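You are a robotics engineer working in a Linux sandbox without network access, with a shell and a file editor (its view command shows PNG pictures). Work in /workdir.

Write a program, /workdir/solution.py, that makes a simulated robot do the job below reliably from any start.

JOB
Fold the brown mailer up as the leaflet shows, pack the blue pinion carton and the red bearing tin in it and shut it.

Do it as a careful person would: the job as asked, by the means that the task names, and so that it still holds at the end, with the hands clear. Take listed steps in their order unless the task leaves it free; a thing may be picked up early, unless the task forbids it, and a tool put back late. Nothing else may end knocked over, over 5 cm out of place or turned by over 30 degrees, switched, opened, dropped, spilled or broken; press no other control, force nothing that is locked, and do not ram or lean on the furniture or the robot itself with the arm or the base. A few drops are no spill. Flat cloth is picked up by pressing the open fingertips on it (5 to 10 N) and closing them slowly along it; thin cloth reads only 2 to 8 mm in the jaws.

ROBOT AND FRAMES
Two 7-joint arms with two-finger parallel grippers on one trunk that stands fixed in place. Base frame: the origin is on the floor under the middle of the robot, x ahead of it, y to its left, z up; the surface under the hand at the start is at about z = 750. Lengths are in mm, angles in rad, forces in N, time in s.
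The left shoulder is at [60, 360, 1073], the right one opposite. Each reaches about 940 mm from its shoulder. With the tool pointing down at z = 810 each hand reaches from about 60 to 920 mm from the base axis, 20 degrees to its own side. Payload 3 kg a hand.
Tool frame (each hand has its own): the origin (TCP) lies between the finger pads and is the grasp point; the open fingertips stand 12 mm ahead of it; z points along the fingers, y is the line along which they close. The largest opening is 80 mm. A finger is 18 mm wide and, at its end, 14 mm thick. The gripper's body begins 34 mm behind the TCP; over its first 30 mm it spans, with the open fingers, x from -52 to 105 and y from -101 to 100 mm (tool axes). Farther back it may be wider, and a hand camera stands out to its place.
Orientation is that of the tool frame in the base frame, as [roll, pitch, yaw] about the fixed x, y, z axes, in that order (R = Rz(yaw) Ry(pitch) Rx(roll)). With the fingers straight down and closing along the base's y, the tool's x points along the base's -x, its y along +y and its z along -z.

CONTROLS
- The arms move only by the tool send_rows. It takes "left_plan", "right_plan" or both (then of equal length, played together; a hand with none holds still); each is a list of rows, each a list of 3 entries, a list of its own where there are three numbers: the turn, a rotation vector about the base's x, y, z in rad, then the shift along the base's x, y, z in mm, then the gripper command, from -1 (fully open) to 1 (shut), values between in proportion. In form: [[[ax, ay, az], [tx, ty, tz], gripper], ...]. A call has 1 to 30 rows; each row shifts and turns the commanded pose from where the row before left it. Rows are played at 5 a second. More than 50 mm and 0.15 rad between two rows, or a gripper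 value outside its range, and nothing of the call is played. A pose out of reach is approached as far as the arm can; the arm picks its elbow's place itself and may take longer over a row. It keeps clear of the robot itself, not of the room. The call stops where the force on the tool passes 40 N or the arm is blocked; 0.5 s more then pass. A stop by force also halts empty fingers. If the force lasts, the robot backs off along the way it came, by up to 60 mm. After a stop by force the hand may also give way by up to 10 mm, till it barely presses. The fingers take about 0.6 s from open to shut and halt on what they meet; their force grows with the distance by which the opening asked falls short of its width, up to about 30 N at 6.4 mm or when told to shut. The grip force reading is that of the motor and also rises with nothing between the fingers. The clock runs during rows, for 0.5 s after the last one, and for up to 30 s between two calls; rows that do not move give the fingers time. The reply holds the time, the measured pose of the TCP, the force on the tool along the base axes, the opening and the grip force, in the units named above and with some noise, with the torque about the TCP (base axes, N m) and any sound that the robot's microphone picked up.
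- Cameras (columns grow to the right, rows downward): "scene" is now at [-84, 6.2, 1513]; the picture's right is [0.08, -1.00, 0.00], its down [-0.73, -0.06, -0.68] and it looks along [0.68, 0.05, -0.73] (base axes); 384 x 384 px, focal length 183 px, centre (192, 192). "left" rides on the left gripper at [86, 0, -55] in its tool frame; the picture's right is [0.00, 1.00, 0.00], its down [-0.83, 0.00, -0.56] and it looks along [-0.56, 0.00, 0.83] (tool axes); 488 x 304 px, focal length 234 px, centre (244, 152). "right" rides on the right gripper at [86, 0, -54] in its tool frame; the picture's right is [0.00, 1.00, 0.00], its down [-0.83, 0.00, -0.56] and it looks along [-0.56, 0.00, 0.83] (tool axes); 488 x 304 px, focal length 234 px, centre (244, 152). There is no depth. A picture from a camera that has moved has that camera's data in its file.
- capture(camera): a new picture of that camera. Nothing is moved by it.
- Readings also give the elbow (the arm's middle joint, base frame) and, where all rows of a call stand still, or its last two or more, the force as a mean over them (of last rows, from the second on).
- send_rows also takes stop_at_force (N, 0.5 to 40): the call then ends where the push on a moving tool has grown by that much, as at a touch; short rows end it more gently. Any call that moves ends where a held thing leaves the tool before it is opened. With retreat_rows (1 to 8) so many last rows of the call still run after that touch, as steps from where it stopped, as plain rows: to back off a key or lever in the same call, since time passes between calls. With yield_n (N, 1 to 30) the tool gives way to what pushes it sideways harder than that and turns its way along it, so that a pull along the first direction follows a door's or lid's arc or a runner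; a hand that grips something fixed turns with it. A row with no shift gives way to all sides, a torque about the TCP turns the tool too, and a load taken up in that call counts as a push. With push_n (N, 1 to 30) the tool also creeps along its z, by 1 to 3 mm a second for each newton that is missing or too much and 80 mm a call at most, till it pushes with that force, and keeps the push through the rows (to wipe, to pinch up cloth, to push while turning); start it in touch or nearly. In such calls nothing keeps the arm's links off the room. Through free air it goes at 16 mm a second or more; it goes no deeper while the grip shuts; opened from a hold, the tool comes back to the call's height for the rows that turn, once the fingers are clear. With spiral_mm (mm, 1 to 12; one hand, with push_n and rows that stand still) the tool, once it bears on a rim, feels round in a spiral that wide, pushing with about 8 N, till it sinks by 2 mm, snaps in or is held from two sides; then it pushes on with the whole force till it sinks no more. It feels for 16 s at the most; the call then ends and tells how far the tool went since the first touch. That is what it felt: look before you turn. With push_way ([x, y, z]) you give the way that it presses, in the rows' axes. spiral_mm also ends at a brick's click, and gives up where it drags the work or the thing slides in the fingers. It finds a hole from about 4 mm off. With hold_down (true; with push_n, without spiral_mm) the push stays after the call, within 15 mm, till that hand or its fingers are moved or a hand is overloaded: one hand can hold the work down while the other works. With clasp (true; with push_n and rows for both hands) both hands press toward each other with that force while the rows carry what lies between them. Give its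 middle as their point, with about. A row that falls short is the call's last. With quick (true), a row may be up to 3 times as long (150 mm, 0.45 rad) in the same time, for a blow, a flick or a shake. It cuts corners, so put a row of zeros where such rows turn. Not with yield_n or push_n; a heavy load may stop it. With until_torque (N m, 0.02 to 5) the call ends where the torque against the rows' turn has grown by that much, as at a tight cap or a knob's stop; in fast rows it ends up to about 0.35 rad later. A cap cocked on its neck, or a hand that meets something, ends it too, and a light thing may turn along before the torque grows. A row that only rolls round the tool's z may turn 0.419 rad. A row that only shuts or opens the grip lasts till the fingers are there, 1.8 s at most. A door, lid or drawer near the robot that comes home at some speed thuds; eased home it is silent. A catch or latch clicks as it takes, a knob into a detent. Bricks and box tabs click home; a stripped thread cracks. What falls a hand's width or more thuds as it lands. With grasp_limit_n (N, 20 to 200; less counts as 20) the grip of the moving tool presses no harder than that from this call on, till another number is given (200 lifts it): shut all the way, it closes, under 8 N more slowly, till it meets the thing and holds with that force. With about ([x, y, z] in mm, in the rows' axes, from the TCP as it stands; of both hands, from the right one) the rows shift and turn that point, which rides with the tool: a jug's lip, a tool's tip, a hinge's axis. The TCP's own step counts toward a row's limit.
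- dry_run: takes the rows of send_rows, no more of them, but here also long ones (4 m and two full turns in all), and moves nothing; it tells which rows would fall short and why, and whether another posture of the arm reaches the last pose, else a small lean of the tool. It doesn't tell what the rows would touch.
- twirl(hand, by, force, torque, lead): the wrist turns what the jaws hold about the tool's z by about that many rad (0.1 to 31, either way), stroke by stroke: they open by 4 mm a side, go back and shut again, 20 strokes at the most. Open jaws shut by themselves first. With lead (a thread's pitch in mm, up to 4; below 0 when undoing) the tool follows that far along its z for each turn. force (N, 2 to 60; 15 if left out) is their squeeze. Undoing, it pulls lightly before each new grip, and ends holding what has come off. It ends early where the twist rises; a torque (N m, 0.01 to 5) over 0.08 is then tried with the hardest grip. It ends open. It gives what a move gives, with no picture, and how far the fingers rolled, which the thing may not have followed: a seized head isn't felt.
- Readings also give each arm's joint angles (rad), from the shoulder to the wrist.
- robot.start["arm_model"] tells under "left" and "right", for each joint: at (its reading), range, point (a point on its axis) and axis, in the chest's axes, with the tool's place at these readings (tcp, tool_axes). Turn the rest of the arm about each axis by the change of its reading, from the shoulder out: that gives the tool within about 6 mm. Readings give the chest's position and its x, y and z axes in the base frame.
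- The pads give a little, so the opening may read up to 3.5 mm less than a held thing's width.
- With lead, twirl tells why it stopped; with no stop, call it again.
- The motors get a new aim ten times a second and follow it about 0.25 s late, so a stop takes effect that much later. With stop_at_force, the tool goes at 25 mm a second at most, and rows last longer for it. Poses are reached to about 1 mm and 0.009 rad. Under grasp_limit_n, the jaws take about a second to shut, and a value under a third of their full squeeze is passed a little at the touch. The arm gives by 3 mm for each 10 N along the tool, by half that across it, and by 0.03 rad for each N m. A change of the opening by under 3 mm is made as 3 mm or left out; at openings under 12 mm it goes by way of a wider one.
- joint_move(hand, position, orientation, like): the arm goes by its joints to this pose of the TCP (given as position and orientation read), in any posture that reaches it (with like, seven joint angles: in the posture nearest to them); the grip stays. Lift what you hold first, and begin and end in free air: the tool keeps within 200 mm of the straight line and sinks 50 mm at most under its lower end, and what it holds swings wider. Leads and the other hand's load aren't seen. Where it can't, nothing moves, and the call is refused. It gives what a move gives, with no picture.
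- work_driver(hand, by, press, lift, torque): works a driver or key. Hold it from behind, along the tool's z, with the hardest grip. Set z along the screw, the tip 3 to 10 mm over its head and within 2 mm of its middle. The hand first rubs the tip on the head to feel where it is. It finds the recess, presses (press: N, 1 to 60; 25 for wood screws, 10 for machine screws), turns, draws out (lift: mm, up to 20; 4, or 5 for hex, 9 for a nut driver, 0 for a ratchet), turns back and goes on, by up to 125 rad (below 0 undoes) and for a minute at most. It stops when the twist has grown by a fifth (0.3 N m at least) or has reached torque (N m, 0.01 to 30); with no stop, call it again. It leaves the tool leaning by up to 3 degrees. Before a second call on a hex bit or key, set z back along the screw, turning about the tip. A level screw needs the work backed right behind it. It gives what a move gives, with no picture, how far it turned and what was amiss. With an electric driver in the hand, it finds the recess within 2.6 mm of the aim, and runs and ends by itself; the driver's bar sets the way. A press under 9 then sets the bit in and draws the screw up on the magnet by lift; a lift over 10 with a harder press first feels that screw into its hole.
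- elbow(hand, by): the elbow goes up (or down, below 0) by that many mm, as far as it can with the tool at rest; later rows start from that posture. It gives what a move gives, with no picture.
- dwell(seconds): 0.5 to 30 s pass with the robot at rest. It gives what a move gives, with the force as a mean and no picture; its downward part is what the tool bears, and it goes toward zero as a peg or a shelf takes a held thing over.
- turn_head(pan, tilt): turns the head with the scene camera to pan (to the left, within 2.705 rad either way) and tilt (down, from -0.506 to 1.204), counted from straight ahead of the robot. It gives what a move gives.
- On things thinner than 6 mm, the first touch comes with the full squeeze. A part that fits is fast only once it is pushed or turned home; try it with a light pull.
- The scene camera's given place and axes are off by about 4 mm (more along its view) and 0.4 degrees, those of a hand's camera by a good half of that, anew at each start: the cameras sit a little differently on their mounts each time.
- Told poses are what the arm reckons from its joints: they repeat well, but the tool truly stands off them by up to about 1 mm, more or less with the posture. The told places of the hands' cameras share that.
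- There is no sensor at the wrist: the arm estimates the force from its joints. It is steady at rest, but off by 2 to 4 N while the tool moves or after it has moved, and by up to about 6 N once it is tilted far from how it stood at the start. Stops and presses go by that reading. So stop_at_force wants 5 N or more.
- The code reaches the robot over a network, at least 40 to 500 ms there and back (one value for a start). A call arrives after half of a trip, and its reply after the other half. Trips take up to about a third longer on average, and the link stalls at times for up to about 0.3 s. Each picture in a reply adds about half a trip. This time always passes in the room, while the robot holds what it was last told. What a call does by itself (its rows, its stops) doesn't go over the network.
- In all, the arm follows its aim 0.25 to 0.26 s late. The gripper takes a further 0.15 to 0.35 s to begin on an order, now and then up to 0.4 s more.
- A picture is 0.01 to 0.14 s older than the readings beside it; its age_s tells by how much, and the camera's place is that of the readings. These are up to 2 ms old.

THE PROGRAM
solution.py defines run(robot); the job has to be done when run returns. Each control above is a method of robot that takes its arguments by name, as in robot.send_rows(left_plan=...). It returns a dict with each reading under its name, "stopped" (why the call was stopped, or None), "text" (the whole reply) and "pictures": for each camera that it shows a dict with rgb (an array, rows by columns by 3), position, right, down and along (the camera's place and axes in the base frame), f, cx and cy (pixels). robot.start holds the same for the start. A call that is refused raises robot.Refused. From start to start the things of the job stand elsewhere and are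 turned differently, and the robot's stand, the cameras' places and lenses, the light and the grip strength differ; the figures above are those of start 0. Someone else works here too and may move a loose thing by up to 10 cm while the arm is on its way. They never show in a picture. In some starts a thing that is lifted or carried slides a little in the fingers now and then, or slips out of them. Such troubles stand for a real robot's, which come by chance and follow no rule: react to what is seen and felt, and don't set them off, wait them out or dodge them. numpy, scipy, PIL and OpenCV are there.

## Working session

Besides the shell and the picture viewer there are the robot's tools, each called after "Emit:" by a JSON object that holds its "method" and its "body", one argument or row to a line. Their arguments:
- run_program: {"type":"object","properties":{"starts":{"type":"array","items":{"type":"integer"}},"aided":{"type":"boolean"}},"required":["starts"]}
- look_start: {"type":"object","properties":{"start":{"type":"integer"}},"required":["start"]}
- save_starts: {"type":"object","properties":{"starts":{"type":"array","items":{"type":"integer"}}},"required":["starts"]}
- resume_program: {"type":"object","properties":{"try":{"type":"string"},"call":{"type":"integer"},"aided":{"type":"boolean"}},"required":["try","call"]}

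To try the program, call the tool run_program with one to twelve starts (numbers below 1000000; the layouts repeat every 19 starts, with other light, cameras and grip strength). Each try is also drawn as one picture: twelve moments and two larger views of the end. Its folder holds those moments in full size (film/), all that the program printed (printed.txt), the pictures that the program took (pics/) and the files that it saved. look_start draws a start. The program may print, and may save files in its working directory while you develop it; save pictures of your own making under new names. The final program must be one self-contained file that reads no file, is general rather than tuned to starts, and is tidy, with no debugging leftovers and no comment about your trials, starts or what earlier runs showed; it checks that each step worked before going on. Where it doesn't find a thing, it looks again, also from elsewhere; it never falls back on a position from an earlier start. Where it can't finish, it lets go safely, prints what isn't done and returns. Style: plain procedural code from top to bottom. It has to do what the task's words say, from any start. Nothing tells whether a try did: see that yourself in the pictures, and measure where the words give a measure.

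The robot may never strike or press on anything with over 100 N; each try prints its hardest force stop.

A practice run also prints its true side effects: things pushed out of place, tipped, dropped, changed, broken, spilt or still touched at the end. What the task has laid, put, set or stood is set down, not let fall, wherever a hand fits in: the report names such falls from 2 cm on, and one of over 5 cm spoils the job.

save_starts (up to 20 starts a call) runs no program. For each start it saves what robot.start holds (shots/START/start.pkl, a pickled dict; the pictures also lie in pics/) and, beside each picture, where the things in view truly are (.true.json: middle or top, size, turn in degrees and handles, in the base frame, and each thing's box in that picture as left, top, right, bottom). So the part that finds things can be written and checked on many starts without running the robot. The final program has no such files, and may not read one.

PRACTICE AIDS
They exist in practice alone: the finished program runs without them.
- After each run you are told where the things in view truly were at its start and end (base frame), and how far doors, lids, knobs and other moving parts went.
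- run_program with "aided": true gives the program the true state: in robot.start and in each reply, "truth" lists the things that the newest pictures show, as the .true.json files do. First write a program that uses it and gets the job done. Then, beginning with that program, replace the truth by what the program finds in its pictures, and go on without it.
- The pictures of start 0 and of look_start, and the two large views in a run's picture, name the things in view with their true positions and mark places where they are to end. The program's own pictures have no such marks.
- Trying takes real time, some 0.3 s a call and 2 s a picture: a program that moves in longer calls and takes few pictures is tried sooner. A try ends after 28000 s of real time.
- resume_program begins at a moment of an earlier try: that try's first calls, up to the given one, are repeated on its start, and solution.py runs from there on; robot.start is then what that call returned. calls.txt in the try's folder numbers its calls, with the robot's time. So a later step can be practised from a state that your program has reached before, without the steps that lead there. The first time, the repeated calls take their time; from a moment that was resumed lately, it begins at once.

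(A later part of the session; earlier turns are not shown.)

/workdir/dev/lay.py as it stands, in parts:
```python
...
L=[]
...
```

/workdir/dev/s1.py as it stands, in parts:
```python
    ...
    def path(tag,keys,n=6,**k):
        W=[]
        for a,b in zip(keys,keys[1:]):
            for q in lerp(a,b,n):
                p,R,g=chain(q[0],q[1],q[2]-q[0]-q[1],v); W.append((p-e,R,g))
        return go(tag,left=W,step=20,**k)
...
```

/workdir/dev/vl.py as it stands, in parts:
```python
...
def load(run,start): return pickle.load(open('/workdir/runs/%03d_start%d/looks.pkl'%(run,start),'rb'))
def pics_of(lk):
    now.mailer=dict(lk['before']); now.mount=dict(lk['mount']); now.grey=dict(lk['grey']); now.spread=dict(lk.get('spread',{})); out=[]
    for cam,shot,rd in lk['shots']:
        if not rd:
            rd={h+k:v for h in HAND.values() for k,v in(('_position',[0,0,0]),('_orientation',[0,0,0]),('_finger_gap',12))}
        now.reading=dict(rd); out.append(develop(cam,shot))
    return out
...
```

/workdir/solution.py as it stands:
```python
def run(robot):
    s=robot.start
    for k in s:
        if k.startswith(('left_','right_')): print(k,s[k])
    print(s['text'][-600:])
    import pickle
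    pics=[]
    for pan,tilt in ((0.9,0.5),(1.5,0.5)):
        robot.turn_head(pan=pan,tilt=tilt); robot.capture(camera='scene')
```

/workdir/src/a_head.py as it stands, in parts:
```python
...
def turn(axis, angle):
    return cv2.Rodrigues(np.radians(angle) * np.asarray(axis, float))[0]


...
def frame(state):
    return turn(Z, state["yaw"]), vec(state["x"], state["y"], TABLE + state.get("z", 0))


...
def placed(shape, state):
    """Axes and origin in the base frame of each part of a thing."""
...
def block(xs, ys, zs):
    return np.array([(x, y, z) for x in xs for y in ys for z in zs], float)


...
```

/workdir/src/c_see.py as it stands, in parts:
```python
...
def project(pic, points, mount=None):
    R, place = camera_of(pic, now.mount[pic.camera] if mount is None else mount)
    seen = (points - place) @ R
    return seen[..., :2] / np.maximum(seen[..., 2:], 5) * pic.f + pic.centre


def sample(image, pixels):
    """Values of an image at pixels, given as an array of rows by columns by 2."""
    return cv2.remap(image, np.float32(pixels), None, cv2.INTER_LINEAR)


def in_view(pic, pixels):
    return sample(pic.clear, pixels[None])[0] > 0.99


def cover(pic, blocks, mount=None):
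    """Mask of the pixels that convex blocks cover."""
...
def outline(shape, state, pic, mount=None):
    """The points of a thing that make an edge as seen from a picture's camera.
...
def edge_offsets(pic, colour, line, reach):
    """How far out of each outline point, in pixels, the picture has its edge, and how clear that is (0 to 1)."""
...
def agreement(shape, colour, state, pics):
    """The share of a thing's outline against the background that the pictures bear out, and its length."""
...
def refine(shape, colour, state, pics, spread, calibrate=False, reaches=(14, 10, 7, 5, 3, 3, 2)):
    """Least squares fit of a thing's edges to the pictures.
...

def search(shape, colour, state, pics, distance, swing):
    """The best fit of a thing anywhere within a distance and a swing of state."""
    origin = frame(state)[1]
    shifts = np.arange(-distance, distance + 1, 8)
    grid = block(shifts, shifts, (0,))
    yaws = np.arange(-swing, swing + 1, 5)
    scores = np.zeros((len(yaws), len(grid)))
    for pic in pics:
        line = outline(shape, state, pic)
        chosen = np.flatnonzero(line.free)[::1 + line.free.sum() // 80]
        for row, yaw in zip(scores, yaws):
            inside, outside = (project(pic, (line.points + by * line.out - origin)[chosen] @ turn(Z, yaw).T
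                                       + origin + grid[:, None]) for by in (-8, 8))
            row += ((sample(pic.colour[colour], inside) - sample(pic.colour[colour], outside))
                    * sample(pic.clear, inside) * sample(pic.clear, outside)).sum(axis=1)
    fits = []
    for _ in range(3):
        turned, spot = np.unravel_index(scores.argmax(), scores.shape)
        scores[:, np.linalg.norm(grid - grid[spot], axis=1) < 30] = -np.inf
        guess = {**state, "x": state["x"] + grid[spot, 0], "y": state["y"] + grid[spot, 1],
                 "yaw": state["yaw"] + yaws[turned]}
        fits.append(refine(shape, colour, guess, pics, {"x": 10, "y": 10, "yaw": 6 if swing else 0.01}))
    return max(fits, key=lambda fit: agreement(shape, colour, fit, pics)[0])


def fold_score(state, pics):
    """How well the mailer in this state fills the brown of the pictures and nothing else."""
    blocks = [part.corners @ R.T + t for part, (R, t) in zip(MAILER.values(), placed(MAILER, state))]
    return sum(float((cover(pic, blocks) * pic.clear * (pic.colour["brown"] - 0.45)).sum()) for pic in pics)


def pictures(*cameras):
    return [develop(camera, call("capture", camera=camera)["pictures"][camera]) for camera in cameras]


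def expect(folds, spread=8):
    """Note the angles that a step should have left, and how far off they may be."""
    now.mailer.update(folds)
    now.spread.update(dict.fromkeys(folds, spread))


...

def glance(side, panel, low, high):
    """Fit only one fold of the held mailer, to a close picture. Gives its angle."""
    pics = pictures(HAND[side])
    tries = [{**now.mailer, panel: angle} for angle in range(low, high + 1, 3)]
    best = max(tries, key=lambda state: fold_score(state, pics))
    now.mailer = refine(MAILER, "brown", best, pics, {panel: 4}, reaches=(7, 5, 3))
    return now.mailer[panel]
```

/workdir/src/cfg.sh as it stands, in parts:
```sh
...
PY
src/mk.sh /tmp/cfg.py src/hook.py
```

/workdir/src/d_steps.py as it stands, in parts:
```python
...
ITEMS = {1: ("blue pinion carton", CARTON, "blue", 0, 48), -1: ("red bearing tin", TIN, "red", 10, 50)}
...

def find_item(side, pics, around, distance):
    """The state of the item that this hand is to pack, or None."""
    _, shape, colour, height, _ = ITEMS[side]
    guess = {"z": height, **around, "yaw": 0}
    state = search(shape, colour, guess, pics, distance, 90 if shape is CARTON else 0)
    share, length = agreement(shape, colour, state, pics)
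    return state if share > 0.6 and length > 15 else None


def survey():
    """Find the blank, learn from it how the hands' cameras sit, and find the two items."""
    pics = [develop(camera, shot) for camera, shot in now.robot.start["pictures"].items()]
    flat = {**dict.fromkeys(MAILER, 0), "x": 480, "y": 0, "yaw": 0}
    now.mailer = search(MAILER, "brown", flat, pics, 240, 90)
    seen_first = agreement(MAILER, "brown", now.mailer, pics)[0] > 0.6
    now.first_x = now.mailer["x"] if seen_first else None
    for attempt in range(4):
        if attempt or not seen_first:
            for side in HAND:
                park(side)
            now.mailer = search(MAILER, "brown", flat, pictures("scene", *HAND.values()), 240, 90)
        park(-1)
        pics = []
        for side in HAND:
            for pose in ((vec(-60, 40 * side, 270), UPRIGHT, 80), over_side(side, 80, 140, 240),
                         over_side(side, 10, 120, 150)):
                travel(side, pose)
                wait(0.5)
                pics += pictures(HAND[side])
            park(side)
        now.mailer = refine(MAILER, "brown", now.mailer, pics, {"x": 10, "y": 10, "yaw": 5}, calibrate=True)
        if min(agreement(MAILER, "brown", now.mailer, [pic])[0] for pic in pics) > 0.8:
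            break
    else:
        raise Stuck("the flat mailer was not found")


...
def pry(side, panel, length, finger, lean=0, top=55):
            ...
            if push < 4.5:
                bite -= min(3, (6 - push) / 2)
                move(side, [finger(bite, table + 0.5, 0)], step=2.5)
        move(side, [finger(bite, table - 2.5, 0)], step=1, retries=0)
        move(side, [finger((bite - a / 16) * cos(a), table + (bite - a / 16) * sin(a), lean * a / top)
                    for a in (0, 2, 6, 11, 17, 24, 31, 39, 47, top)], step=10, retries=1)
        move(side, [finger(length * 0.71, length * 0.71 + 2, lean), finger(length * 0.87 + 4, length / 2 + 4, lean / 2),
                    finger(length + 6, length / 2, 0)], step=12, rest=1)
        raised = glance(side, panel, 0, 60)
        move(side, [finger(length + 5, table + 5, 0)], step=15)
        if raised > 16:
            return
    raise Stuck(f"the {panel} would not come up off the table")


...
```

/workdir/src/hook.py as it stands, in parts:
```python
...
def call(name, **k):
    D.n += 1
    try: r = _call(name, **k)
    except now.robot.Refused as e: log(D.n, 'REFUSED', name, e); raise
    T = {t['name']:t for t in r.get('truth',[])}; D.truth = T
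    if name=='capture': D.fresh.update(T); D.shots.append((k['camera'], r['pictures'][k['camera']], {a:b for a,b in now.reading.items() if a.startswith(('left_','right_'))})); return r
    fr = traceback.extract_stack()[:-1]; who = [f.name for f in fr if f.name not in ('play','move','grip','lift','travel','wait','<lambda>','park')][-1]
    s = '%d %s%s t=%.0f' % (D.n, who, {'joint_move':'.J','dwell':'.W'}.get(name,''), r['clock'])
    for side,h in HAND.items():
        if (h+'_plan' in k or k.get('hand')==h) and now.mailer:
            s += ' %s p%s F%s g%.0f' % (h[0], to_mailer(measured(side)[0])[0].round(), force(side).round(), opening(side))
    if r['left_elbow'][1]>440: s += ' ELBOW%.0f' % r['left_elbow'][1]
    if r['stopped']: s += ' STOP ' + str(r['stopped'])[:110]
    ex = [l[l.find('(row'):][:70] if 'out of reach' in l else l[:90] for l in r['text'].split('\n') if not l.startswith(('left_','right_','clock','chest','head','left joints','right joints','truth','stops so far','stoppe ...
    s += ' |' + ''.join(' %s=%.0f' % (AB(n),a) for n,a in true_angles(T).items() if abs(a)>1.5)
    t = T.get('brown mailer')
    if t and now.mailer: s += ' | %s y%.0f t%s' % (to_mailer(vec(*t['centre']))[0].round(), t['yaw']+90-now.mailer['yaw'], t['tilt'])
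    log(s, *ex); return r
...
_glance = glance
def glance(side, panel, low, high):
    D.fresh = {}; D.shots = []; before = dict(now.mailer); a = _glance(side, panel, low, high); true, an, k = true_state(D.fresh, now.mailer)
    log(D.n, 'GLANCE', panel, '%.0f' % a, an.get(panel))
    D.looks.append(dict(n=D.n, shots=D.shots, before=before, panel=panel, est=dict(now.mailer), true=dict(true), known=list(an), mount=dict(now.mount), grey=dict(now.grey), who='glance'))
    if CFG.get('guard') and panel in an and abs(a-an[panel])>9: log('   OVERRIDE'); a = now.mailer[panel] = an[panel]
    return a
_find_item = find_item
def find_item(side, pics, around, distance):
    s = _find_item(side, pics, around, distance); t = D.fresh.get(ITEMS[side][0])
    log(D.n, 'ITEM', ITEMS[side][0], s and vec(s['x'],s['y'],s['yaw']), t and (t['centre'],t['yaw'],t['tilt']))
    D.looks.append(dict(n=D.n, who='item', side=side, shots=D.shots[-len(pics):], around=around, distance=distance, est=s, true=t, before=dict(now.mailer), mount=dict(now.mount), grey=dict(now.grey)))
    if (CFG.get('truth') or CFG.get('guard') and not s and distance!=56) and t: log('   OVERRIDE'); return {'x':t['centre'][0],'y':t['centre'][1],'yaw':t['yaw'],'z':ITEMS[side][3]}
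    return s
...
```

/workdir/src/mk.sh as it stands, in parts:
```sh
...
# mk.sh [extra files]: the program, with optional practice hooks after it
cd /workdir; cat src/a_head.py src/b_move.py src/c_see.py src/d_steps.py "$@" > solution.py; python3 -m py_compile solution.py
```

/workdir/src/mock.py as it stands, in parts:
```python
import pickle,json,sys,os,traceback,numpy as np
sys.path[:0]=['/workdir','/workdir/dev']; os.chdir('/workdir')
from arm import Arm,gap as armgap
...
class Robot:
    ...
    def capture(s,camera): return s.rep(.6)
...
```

Emit:
{"method": "resume_program", "body": {
  "try": "runs/041_start4",
  "call": 209,
  "aided": true
}}

```text
start 4: the program ran to its end; ended at 384 s after 4 calls; force stops 0; side effects: spares mailer front is still touched; picture: runs/042_start4/film.png
truly, at the start (base frame, mm): brown mailer middle [456.0, 66.0, 751.0], turned -81.0 degrees; blue pinion carton middle [540.0, 242.0, 759.0], turned 0.0 degrees; brown mailer inside top [460.0, 67.0, 753.0], turned -81.0 degrees; red bearing tin middle [564.0, -249.0, 758.0], turned -122.0 degrees; yellow club t-shirt middle [511.0, 412.0, 802.0], its own corners (two of the hem, then the upper outer ends) [[631.0, 433.0, 805.0], [628.0, 368.0, 800.0], [541.0, 341.0, 801.0], [545.0, 484.0, 803.0]], the middle of its top edge [636.0, 412.0, 799.0], 27% lying open; folded yellow club t-shirt middle [529.0, 411.0, 760.0], turned -91.0 degrees; brown mailer left lid wing middle [603.0, 184.0, 751.0], turned to 0.0 degrees (shut 90.0, open 0.0); brown mailer left back ear middle [521.0, 180.0, 751.0], turned to 0.0 degrees (shut 90.0, open 0.0); brown mailer left inner wall middle [429.0, 245.0, 751.0], turned to -0.0 degrees (shut 90.0, open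 0.0); brown mailer left outer wall middle [439.0, 179.0, 751.0], turned to -0.0 degrees (shut 90.0, open 0.0); brown mailer lid middle [617.0, 90.0, 751.0], turned to -0.0 degrees (shut 90.0, open 0.0); brown mailer back wall middle [538.0, 78.0, 751.0], turned to -0.0 degrees (shut 90.0, open 0.0); brown mailer tuck flap middle [693.0, 102.0, 751.0], turned to -0.0 degrees (shut 90.0, open 0.0); brown mailer right inner wall middle [483.0, -113.0, 751.0], turned to -0.0 degrees (shut 90.0, open 0.0); brown mailer right wall top middle [478.0, -80.0, 751.0], turned to -0.0 degrees (shut 90.0, open 0.0); brown mailer left front ear middle [361.0, 155.0, 751.0], turned to -0.0 degrees (shut 90.0, open 0.0)
truly, at the end (base frame, mm): brown mailer middle [459.0, -40.0, 752.0], turned -89.0 degrees; blue pinion carton middle [540.0, 242.0, 759.0], turned 0.0 degrees; brown mailer right front ear middle [430.0, -122.0, 782.0], turned to 86.8 degrees (shut 90.0, open 0.0); brown mailer front wall middle [406.0, -41.0, 782.0], turned to 86.4 degrees (shut 90.0, open 0.0); brown mailer right outer wall middle [461.0, -154.0, 752.0], turned to 0.1 degrees (shut 90.0, open 0.0); brown mailer left outer wall middle [458.0, 74.0, 754.0], turned to 3.9 degrees (shut 90.0, open 0.0); brown mailer right back ear middle [507.0, -121.0, 788.0], turned to 87.2 degrees (shut 90.0, open 0.0); brown mailer back wall middle [526.0, -40.0, 778.0], turned to 59.9 degrees (shut 90.0, open 0.0); brown mailer left back ear middle [505.0, 40.0, 788.0], turned to 89.4 degrees (shut 90.0, open 0.0); brown mailer left lid wing middle [590.0, 55.0, 815.0], turned to -1.5 degrees (shut 90.0, open 0.0); brown mailer right lid wing middle [591.0, -133.0, 815.0], turned to -1.4 degrees (shut 90.0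, open 0.0); brown mailer lid middle [590.0, -39.0, 815.0], turned to -47.2 degrees (shut 90.0, open 0.0); brown mailer tuck flap middle [661.0, -38.0, 841.0], turned to 21.5 degrees (shut 90.0, open 0.0); yellow club t-shirt middle [511.0, 412.0, 802.0], its own corners (two of the hem, then the upper outer ends) [[631.0, 433.0, 805.0], [628.0, 368.0, 800.0], [541.0, 341.0, 801.0], [545.0, 484.0, 803.0]], the middle of its top edge [636.0, 412.0, 799.0], 27% lying open; folded yellow club t-shirt middle [529.0, 411.0, 760.0], turned -91.0 degrees; mailer leaflet middle [877.0, 100.0, 883.0], turned -90.0 degrees
truly, parts that move: brown mailer left lid wing turns from 90 (shut) to 0 (open) degrees: 0 at the start, -1.5 to 0.4 on the way, -1.5 at the end; brown mailer left back ear turns from 90 (shut) to 0 (open) degrees: 0 at the start, 0 to 157 on the way, 89.4 at the end; brown mailer left inner wall turns from 90 (shut) to 0 (open) degrees: -0 at the start, -0 to 154.2 on the way, 89 at the end; brown mailer left outer wall turns from 90 (shut) to 0 (open) degrees: -0 at the start, -0.1 to 11.5 on the way, 3.9 at the end; brown mailer lid turns from 90 (shut) to 0 (open) degrees: -0 at the start, -83.2 to 7.8 on the way, -47.2 at the end; brown mailer back wall turns from 90 (shut) to 0 (open) degrees: -0 at the start, -0 to 131.5 on the way, 59.9 at the end; brown mailer tuck flap turns from 90 (shut) to 0 (open) degrees: -0 at the start, -6.8 to 102.3 on the way, 21.5 at the end; brown mailer right inner wall turns from 90 (shut) to 0 (open) degrees: -0 at the start, -0 to -0 on the way, -0 at the end
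left_position [425.5, 147.8, 818.7]
left_orientation [3.14, 0.344, 1.583]
left_force [1.0, 1.5, -2.1]
left_moment [-0.39, 0.04, -0.05]
left_finger_gap 12.0
left_gripper_force 0.0
left_joint angles [-0.745, 0.485, 0.979, 2.698, -0.574, 0.11, -0.827]
left_elbow [245.1, 437.0, 1331.2]
right_position [405.5, -95.4, 803.2]
right_orientation [-3.068, 0.609, -1.519]
right_force [0.2, -0.3, -0.7]
right_moment [-0.08, -0.1, -0.02]
right_finger_gap 2.8
right_gripper_force 20.1
right_joint angles [-0.548, 0.672, 0.756, 2.681, -0.806, -0.229, -0.733]
right_elbow [298.1, -439.0, 1283.1]
]
right_force: [0.2, -0.3, -0.7]
right_moment: [-0.08, -0.1, -0.02]
right_finger_gap: 2.8
right_gripper_force: 20.1
right_joint angles: [-0.548, 0.672, 0.756, 2.681, -0.806, -0.229, -0.733]
right_elbow: [298.1, -439.0, 1283.1]
left joints allow a turn about the tool's z of: [3.316, -4.014]
the left forearm leant on something, up to 35 N
chest position: [0.0, 0.1, 1073.1]
chest axes: [[1.0, 0.0001, -0.0001], [-0.0001, 1.0, -0.0001], [0.0001, 0.0001, 1.0]]
head pan, tilt: [-0.026, 0.836]
stops so far: 1
stopped in row 9 (left hand): the arm was blocked; the commanded pose is now the measured one
```

```bash
cd /workdir; cat > /tmp/probe.py <<'EOF'
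def run(robot):
    s=robot.start
    for k in s:
        if k.startswith(('right_',)): print(k,s[k])
    print(s['text'][-300:])
    for by in (10,20):
        r=robot.elbow(hand='left',by=by); print(r['left_elbow'],r['left_joint angles'],r['left_position'],r['clock'],r['stopped'])
    r=robot.elbow(hand='right',by=20); print(r['right_elbow'],r['right_joint angles'],r['right_position'],r['clock'],r['stopped'])
    robot.capture(camera='scene')
EOF
cp /tmp/probe.py solution.py; python3 -c "
import sys; sys.path.insert(0,'dev')
from lay import L
for n in range(19):
    l=L[n]; f=lambda k: [int(v) for v in l[k]['centre'][:2]] if k in l else None
    print(n,f('brown mailer'),f('blue pinion carton'),f('red bearing tin'),f('mailer leaflet'),f('folded yellow club t-shirt'))
"
```

```text
0 [379, -49] [514, 220] [555, -276] [945, 105] [529, 411]
1 [529, 60] [690, 264] [605, -180] None [629, 461]
2 [555, 49] [656, 228] [680, -260] None [629, 411]
3 [437, 77] [540, 242] [576, -269] None [529, 411]
4 [456, 66] [540, 242] [564, -249] None [529, 411]
5 [434, -8] [538, 269] [535, -203] None [531, 469]
6 [526, -29] [649, 218] [718, -246] None [679, 411]
7 [375, 25] [540, 234] [524, -238] None [529, 411]
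8 [544, 1] [703, 262] [700, -222] None None
9 [551, 0] [690, 213] [662, -241] None [629, 411]
10 [470, 17] [629, 260] [590, -218] None [579, 461]
11 [567, -16] [675, 227] [709, -241] None None
12 [439, -45] [525, 243] [568, -238] [870, 95] [531, 419]
13 [474, -69] [568, 216] [614, -249] None None
14 [470, 34] [681, 210] [623, -252] None [629, 411]
15 [512, 77] [643, 332] [667, -140] None [629, 511]
16 [558, -18] [628, 243] [671, -253] None [629, 411]
17 [412, -20] [569, 203] [556, -254] None [529, 411]
18 [423, 59] [590, 242] [617, -259] None None
```

Emit:
{"method": "resume_program", "body": {
  "try": "runs/041_start0",
  "call": 161,
  "aided": true
}}

```text
start 0: the program ran to its end; ended at 282 s after 4 calls; force stops 2, the hardest at 42 N; side effects: spares mailer right front ear is still touched; picture: runs/043_start0/film.png
truly, at the start (base frame, mm): brown mailer middle [379.0, -49.0, 751.0], turned -110.0 degrees; blue pinion carton middle [514.0, 220.0, 759.0], turned 17.0 degrees; brown mailer inside top [383.0, -50.0, 753.0], turned -110.0 degrees; red bearing tin middle [555.0, -276.0, 758.0], turned -87.0 degrees; yellow club t-shirt middle [511.0, 412.0, 802.0], its own corners (two of the hem, then the upper outer ends) [[631.0, 433.0, 805.0], [628.0, 368.0, 800.0], [541.0, 341.0, 801.0], [545.0, 484.0, 803.0]], the middle of its top edge [636.0, 412.0, 799.0], 27% lying open; desk lamp middle [846.0, -425.0, 978.0], turned -78.0 degrees; folded yellow club t-shirt middle [531.0, 419.0, 781.0], turned -89.0 degrees; brown mailer right lid wing middle [499.0, -193.0, 751.0], turned to 0.0 degrees (shut 90.0, open 0.0); brown mailer left inner wall middle [441.0, 121.0, 751.0], turned to -0.0 degrees (shut 90.0, open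 0.0); parts scale middle [665.0, -550.0, 759.0], turned -90.0 degrees; folded yellow club t-shirt middle [529.0, 411.0, 760.0], turned -91.0 degrees; brown mailer tuck flap middle [604.0, -130.0, 751.0], turned to -0.0 degrees (shut 90.0, open 0.0); brown mailer left lid wing middle [564.0, -16.0, 751.0], turned to 0.0 degrees (shut 90.0, open 0.0); brown mailer left back ear middle [490.0, 20.0, 751.0], turned to 0.0 degrees (shut 90.0, open 0.0); mailer leaflet middle [945.0, 105.0, 883.0], turned -91.0 degrees; parts scale tare button middle [579.0, -605.0, 769.0], slid to -0.0 (shut 0.0, open 2.0)
truly, at the end (base frame, mm): brown mailer middle [406.0, -59.0, 751.0], turned -91.0 degrees; blue pinion carton middle [514.0, 220.0, 759.0], turned 17.0 degrees; brown mailer inside top [410.0, -59.0, 753.0], turned -91.0 degrees; red bearing tin middle [555.0, -276.0, 758.0], turned -87.0 degrees; brown mailer right front ear middle [369.0, -137.0, 785.0], turned to 91.7 degrees (shut 90.0, open 0.0); brown mailer front wall middle [347.0, -58.0, 781.0], turned to 76.9 degrees (shut 90.0, open 0.0); brown mailer right outer wall middle [404.0, -173.0, 752.0], turned to 0.6 degrees (shut 90.0, open 0.0); brown mailer right back ear middle [451.0, -140.0, 788.0], turned to 88.6 degrees (shut 90.0, open 0.0); brown mailer back wall middle [472.0, -59.0, 778.0], turned to 60.0 degrees (shut 90.0, open 0.0); brown mailer left front ear middle [349.0, 45.0, 780.0], turned to -0.0 degrees (shut 90.0, open 0.0); brown mailer left outer wall middle [407.0, 55.0, 752.0], turned to 0.1 degrees (shut 90.0, open 0.0); brown mailer left lid wing middle [537.0, 34.0, 816.0], turned to 0.3 degrees (shut 90.0, open 0.0); brown mailer left back ear middle [473.0, 43.0, 777.0], turned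 to 0.0 degrees (shut 90.0, open 0.0); brown mailer right lid wing middle [535.0, -154.0, 816.0], turned to -1.5 degrees (shut 90.0, open 0.0); brown mailer lid middle [536.0, -60.0, 816.0], turned to -46.2 degrees (shut 90.0, open 0.0); brown mailer left inner wall middle [408.0, 122.0, 752.0], turned to -0.0 degrees (shut 90.0, open 0.0)
truly, parts that move: brown mailer right lid wing turns from 90 (shut) to 0 (open) degrees: 0 at the start, -1.5 to 0.1 on the way, -1.5 at the end; brown mailer left inner wall turns from 90 (shut) to 0 (open) degrees: -0 at the start, -0 to -0 on the way, -0 at the end; brown mailer tuck flap turns from 90 (shut) to 0 (open) degrees: -0 at the start, -6 to 98 on the way, 21.4 at the end; brown mailer left lid wing turns from 90 (shut) to 0 (open) degrees: 0 at the start, -0.3 to 0.3 on the way, 0.3 at the end; brown mailer left back ear turns from 90 (shut) to 0 (open) degrees: 0 at the start, 0 to 0 on the way, 0 at the end; parts scale tare button slides from 0 (shut) to 2 (open) mm: -0 at the start, -0 to -0 on the way, -0 at the end; brown mailer right back ear turns from 90 (shut) to 0 (open) degrees: 0 at the start, -0.1 to 156.2 on the way, 88.6 at the end; brown mailer right inner wall turns from 90 (shut) to 0 (open) degrees: -0 at the start, -0 to -0 on the way, -0 at the end
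right_position [353.1, -114.8, 786.9]
right_orientation [-3.067, 0.574, -1.518]
right_force [1.4, -1.4, 1.2]
right_moment [0.3, 0.18, 0.08]
right_finger_gap 59.9
right_gripper_force 0.1
right_joint angles [-0.476, 0.63, 0.742, 2.862, -0.426, -0.38, -1.061]
right_elbow [294.9, -419.1, 1292.1]
axes: [[1.0, 0.0, -0.0001], [0.0, 1.0, 0.0001], [0.0001, -0.0001, 1.0]]
head pan, tilt: [0.079, 0.824]
stops so far: 3, the hardest at 42 N
stopped in row 5 (right hand): the force on the tool passed its limit at 42 N (the readings are from after the stop); the commanded pose is now the measured one
[105.9, 335.0, 1395.2] [0.829, -0.098, -0.213, 2.532, -0.033, 0.707, -0.923] [428.3, 98.7, 949.6] 279.8 None
[105.9, 335.0, 1395.2] [0.829, -0.098, -0.213, 2.532, -0.033, 0.707, -0.923] [428.3, 98.7, 949.6] 280.7 None
[293.9, -397.1, 1297.0] [-0.346, 0.588, 0.571, 2.829, -0.693, -0.417, -0.808] [352.7, -115.0, 786.6] 281.9 None
```

```bash
cd /workdir; cat > /tmp/t_gl.py <<'EOF'
import sys; sys.path.insert(0,'/workdir/dev')
from vl import *
def support(shape,colour,state,pics):
    t=0;n=0
    for pic in pics:
        line=outline(shape,state,pic); off,cl=edge_offsets(pic,colour,line,4); m=line.free&in_view(pic,line.pixels)
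        t+=(cl*np.exp(-(off/2.5)**2))[m].sum(); n+=m.sum()
    return t/max(n,20)
for run,start in [(41,s) for s in (5,0,1,4)]:
    for lk in load(run,start):
        if lk['who']!='glance': continue
        pics=pics_of(lk); p=lk['panel']; s0=dict(lk['before']); res=[]
        for a in range(0,49,8):
            s=refine(MAILER,'brown',{**s0,p:a},pics,{'x':1.5,'y':1.5,'yaw':.4,p:5},reaches=(10,7,5,3))
            res.append((round(support(MAILER,'brown',s,pics),2),round(fold_score(s,pics)/1000,1),round(s[p])))
        print(start,lk['n'],p,'true %.0f'%lk['true'][p],'old %.0f'%lk['est'][p],'sup',sorted(res)[::-1][:1],'area',sorted(res,key=lambda r:-r[1])[:1],[r[0] for r in res])
EOF
python3 /tmp/t_gl.py | sed 's/np.float64//g'
```

```text
5 39 front true 21 old 22 sup [((0.86), 5.8, 20)] area [((0.86), 5.8, 20)] [(0.16), (0.17), (0.86), (0.8), (0.12), (0.12), (0.21)]
5 87 tuck true 2 old -4 sup [((0.87), 23.7, 2)] area [((0.86), 23.8, 1)] [(0.86), (0.87), (0.86), (0.55), (0.52), (0.5), (0.45)]
5 95 tuck true 26 old 4 sup [((0.93), 22.9, 26)] area [((0.93), 22.9, 25)] [(0.61), (0.69), (0.93), (0.93), (0.92), (0.74), (0.68)]
5 183 left inner wall true 23 old 24 sup [((0.89), 0.5, 24)] area [((0.88), 0.5, 24)] [(0.05), (0.09), (0.88), (0.89), (0.05), (0.0), (0.03)]
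5 259 right inner wall true 24 old 27 sup [((0.35), 0.4, 27)] area [((0.35), 0.4, 26)] [(0.0), (0.01), (0.06), (0.35), (0.35), (0.0), (0.0)]
0 42 front true 22 old 23 sup [((0.78), 2.4, 22)] area [((0.78), 2.4, 22)] [(0.2), (0.24), (0.78), (0.78), (0.21), (0.24), (0.26)]
0 89 tuck true 10 old 3 sup [((0.85), 36.6, 9)] area [((0.84), 36.6, 9)] [(0.84), (0.85), (0.85), (0.57), (0.61), (0.55), (0.3)]
0 98 tuck true 25 old 23 sup [((0.91), 36.1, 25)] area [((0.91), 36.1, 25)] [(0.67), (0.74), (0.91), (0.9), (0.9), (0.72), (0.29)]
1 42 front true 20 old 22 sup [((0.52), 5.0, 21)] area [((0.51), 5.0, 21)] [(0.06), (0.08), (0.51), (0.52), (0.12), (0.07), (0.08)]
1 91 tuck true 12 old 5 sup [((0.86), 31.7, 11)] area [((0.85), 31.7, 11)] [(0.85), (0.86), (0.86), (0.6), (0.61), (0.47), (0.29)]
1 100 tuck true 25 old 22 sup [((0.9), 31.5, 24)] area [((0.87), 31.5, 24)] [(0.64), (0.69), (0.87), (0.9), (0.9), (0.65), (0.3)]
1 188 left inner wall true 5 old 4 sup [((0.93), 1.5, 5)] area [((0.92), 1.5, 4)] [(0.92), (0.93), (0.93), (0.11), (0.14), (0.0), (0.03)]
1 196 left inner wall true 23 old 24 sup [((0.88), 0.6, 23)] area [((0.88), 0.6, 23)] [(0.1), (0.14), (0.88), (0.88), (0.14), (0.0), (0.03)]
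1 275 right inner wall true 24 old 26 sup [((0.86), 0.5, 25)] area [((0.86), 0.5, 25)] [(0.0), (0.01), (0.02), (0.86), (0.06), (0.0), (0.0)]
4 39 front true 7 old 9 sup [((0.94), 9.6, 7)] area [((0.93), 9.6, 6)] [(0.93), (0.93), (0.94), (0.31), (0.35), (0.36), (0.4)]
4 49 front true 23 old 25 sup [((0.91), 6.5, 23)] area [((0.91), 6.5, 23)] [(0.27), (0.29), (0.91), (0.89), (0.35), (0.29), (0.33)]
4 97 tuck true -0 old -0 sup [((0.9), 27.0, -1)] area [((0.9), 27.0, -1)] [(0.9), (0.9), (0.89), (0.42), (0.49), (0.5), (0.49)]
4 105 tuck true 8 old 2 sup [((0.88), 26.8, 7)] area [((0.88), 26.8, 7)] [(0.88), (0.88), (0.88), (0.68), (0.55), (0.52), (0.51)]
4 113 tuck true 27 old 25 sup [((0.88), 26.6, 26)] area [((0.88), 26.6, 26)] [(0.59), (0.62), (0.88), (0.87), (0.86), (0.73), (0.7)]
4 204 left inner wall true 23 old 24 sup [((0.91), 0.5, 24)] area [((0.88), 0.5, 24)] [(0.09), (0.14), (0.88), (0.91), (0.1), (0.0), (0.01)]
4 292 right inner wall true 23 old 27 sup [((0.64), 0.4, 26)] area [((0.64), 0.4, 26)] [(0.01), (0.02), (0.04), (0.64), (0.08), (0.0), (0.0)]
```

```bash
cd /workdir; python3 - <<'PY'
s=open('src/c_see.py').read()
a=s.index('def search('); b=s.index('def pictures(')
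s=s[:a]+'''def search(shape, colour, state, pics, distance, swing, spread={}):
    """The best fit of a thing anywhere within a distance and a swing of state."""
    origin = frame(state)[1]
    shifts = np.arange(-distance, distance + 1, 8)
    grid = block(shifts, shifts, (0,))
    yaws = np.arange(-swing, swing + 1, 5)
    scores = np.zeros((len(yaws), len(grid)))
    for pic in pics:
        line = outline(shape, state, pic)
        chosen = np.flatnonzero(line.free)[::1 + line.free.sum() // 80]
        for row, yaw in zip(scores, yaws):
            inside, outside = (project(pic, (line.points + by * line.out - origin)[chosen] @ turn(Z, yaw).T
                                       + origin + grid[:, None]) for by in (-8, 8))
            row += ((sample(pic.colour[colour], inside) - sample(pic.colour[colour], outside))
                    * sample(pic.clear, inside) * sample(pic.clear, outside)).sum(axis=1)
    fits = []
    for _ in range(3):
        turned, spot = np.unravel_index(scores.argmax(), scores.shape)
        scores[:, np.linalg.norm(grid - grid[spot], axis=1) < 30] = -np.inf
        guess = {**state, "x": state["x"] + grid[spot, 0], "y": state["y"] + grid[spot, 1],
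                 "yaw": state["yaw"] + yaws[turned]}
        fits.append(refine(shape, colour, guess, pics, {"x": 10, "y": 10, "yaw": 6 if swing else 0.01, **spread}))
    return max(fits, key=lambda fit: sum(np.prod(agreement(shape, colour, fit, [pic])) for pic in pics))


def silhouette(shape, state, pic):
    return cover(pic, [part.corners @ R.T + t for part, (R, t) in zip(shape.values(), placed(shape, state))])


def fold_score(state, pics):
    """How well the mailer in this state fills the brown of the pictures and nothing else."""
    return sum(float((silhouette(MAILER, state, pic) * pic.clear * (pic.colour["brown"] - 0.45)).sum()) for pic in pics)


def stands_out(shape, colour, state, pic):
    """By how much a thing's place in a picture has more of its colour than the band round it (0 to 1)."""
    inside = silhouette(shape, state, pic)
    width = 2 * int(0.15 * np.sqrt(inside.sum())) + 5
    band = cv2.dilate(inside, np.ones((width, width), np.uint8)) - inside
    inner, outer = ((mask * pic.clear * pic.colour[colour]).sum() / max((mask * pic.clear).sum(), 150)
                    for mask in (inside, band))
    return inner - outer


'''+s[b:]
a=s.index('def glance(')
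s=s[:a]+'''def glance(side, panel):
    """How far a panel of the held mailer has come off the table, from a close picture."""
    pics = pictures(HAND[side])
    fits = [refine(MAILER, "brown", {**now.mailer, panel: angle}, pics, {"x": 1.5, "y": 1.5, "yaw": 0.4, panel: 5},
                   reaches=(10, 7, 5, 3)) for angle in range(0, 49, 8)]
    expect({panel: max(fits, key=lambda fit: fold_score(fit, pics))[panel]}, 3)
    return now.mailer[panel]
'''
open('src/c_see.py','w').write(s)
s=open('src/d_steps.py').read()
s=s.replace("glance(side, panel, 0, 60)","glance(side, panel)")
a=s.index('def find_item('); b=s.index('def survey(')
s=s[:a]+'''def find_item(side, pics, around, distance, spread={}):
    """The state of the item that this hand is to pack, or None."""
    _, shape, colour, height, _ = ITEMS[side]
    state = search(shape, colour, {"z": height, **around, "yaw": 0}, pics, distance, 90 if shape is CARTON else 0, spread)
    return state if max(stands_out(shape, colour, state, pic) for pic in pics) > 0.5 else None


'''+s[b:]
open('src/d_steps.py','w').write(s)
s=open('src/hook.py').read()
s=s.replace("def glance(side, panel, low, high):","def glance(side, panel):").replace("_glance(side, panel, low, high)","_glance(side, panel)")
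s=s.replace("def find_item(side, pics, around, distance):\n    s = _find_item(side, pics, around, distance)","def find_item(side, pics, around, distance, spread={}):\n    s = _find_item(side, pics, around, distance, spread)").replace("s and vec(s['x'],s['y'],s['yaw'])","s and vec(s['x'],s['y'],s['z'],s['yaw'])")
s=s.replace("    if r['left_elbow'][1]>440: s += ' ELBOW%.0f' % r['left_elbow'][1]","    if r['left_elbow'][1]>410: s += ' ELBOW%.0f' % r['left_elbow'][1]\n    if name=='joint_move' or r['stopped']: s += ' q' + ','.join('%.1f'%q for q in r[(k.get('hand') or list(k)[0][:-5])+'_joint angles']) if name!='dwell' else ''")
open('src/hook.py','w').write(s)
PY
cat > /tmp/t_it.py <<'EOF'
import sys; sys.path.insert(0,'/workdir/dev')
from vl import *
for run,start in [tuple(map(int,a.split(':'))) for a in sys.argv[1:]]:
    for lk in load(run,start):
        if lk['who']!='item': continue
        pics=pics_of(lk); side=lk['side']; _,shape,col,h,_=ITEMS[side]; held=lk['around'].get('z',0)>40
        s=search(shape,col,{'z':h,**lk['around'],'yaw':0},pics,lk['distance'],90 if side>0 else 0,{'z':4} if held else {})
        t=lk['true']
        print(start,lk['n'],col,lk['distance'],'held' if held else '',t and vec(s['x']-t['centre'][0],s['y']-t['centre'][1],s['z']+750+(9 if side>0 else -2)-t['centre'][2],(s['yaw']-t['yaw']+90)%180-90 if side>0 else 0),' '.join('%.2f/%.2f'%(stands_out(shape,col,s,p),agreement(shape,col,s,[p])[0]) for p in pics))
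EOF
python3 /tmp/t_it.py 41:5 41:1 41:4
```

```text
5 53 blue 200  [-0.9  1.   0.   0.1] 0.26/0.29 0.72/1.00 0.55/0.98
5 53 red 200  [ 0.5 -0.2  0.   0. ] 0.10/0.40 0.73/1.00 0.85/1.00
5 308 blue 250  [-1.1  0.8  0.   0.2] 0.73/1.00 0.08/0.21 0.28/0.29
5 313 blue 24  [-0.6  0.1  0.   0.4] 0.74/1.00
5 315 blue 24  [-0.7  0.2  0.   0.1] 0.75/1.00
5 321 blue 24 held [  1.8 -17.2  -1.6   0.1] 0.40/0.77
5 327 blue 56  [ 0.   0.9  0.  -0.7] 0.69/1.00
5 332 red 250  [0.3 0.5 0.  0. ] 0.85/1.00 -0.00/0.00 0.08/0.40
5 337 red 24  [-0.3  0.4  0.   0. ] 0.85/1.00
5 339 red 24  [-0.3  0.4  0.   0. ] 0.85/0.89
5 345 red 24 held [0.  2.2 0.2 0. ] 0.82/0.69
5 351 red 56  [0.1 2.5 0.  0. ] 0.74/0.76
1 56 blue 200  [0.3 2.1 0.  0.1] 0.33/1.00 0.62/1.00 0.51/0.94
1 56 red 200  [0.  0.9 0.  0. ] 0.15/1.00 0.68/1.00 0.83/1.00
1 324 blue 250  [0.1 2.1 0.  0. ] 0.59/0.98 0.00/0.00 0.31/0.96
1 329 blue 24  [-0.4  0.3  0.   0.3] 0.73/1.00
1 331 blue 24  [-0.8  0.3  0.   0. ] 0.76/1.00
1 337 blue 24 held [  0.7 -17.   -1.7  -0. ] 0.27/0.74
1 343 blue 56  [-0.2  1.6  0.   0.7] 0.57/0.93
1 348 red 250  [-0.3  1.7  0.   0. ] 0.84/1.00 0.00/0.00 0.16/1.00
1 353 red 24  [-1.   1.7  0.   0. ] 0.87/1.00
1 355 red 24  [-0.9  1.5  0.   0. ] 0.87/1.00
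1 361 red 24 held [0.2 2.6 0.8 0. ] 0.84/0.71
1 367 red 56  [-0.2  3.3  0.   0. ] 0.78/0.82
4 63 blue 200  [-1.3 -0.1  0.   0.2] 0.49/0.98 0.67/1.00 0.47/0.88
4 63 red 200  [ 0.4 -1.   0.   0. ] 0.27/1.00 0.69/1.00 0.85/1.00
4 341 blue 250  [-1.5  0.4  0.  -0.2] 0.67/1.00 0.37/0.54 0.51/0.98
4 346 blue 24  [-1.2 -1.4  0.   0.2] 0.71/1.00
4 348 blue 24  [-1.2 -1.8  0.   0.1] 0.72/1.00
4 354 blue 24 held [  0.2 -18.5  -0.9   0.3] 0.50/0.74
4 360 blue 56  [-0.6 -0.4  0.  -0.2] 0.68/0.92
4 365 red 250  [ 0.3 -0.8  0.   0. ] 0.85/1.00 -0.00/0.00 0.27/1.00
4 370 red 24  [-0.9 -0.6  0.   0. ] 0.85/1.00
4 372 red 24  [-1.1  0.2  0.   0. ] 0.85/1.00
4 378 red 24 held [-1.9  2.2  1.6  0. ] 0.83/0.68
4 384 red 56  [-1.4  2.7  0.   0. ] 0.77/0.78
```

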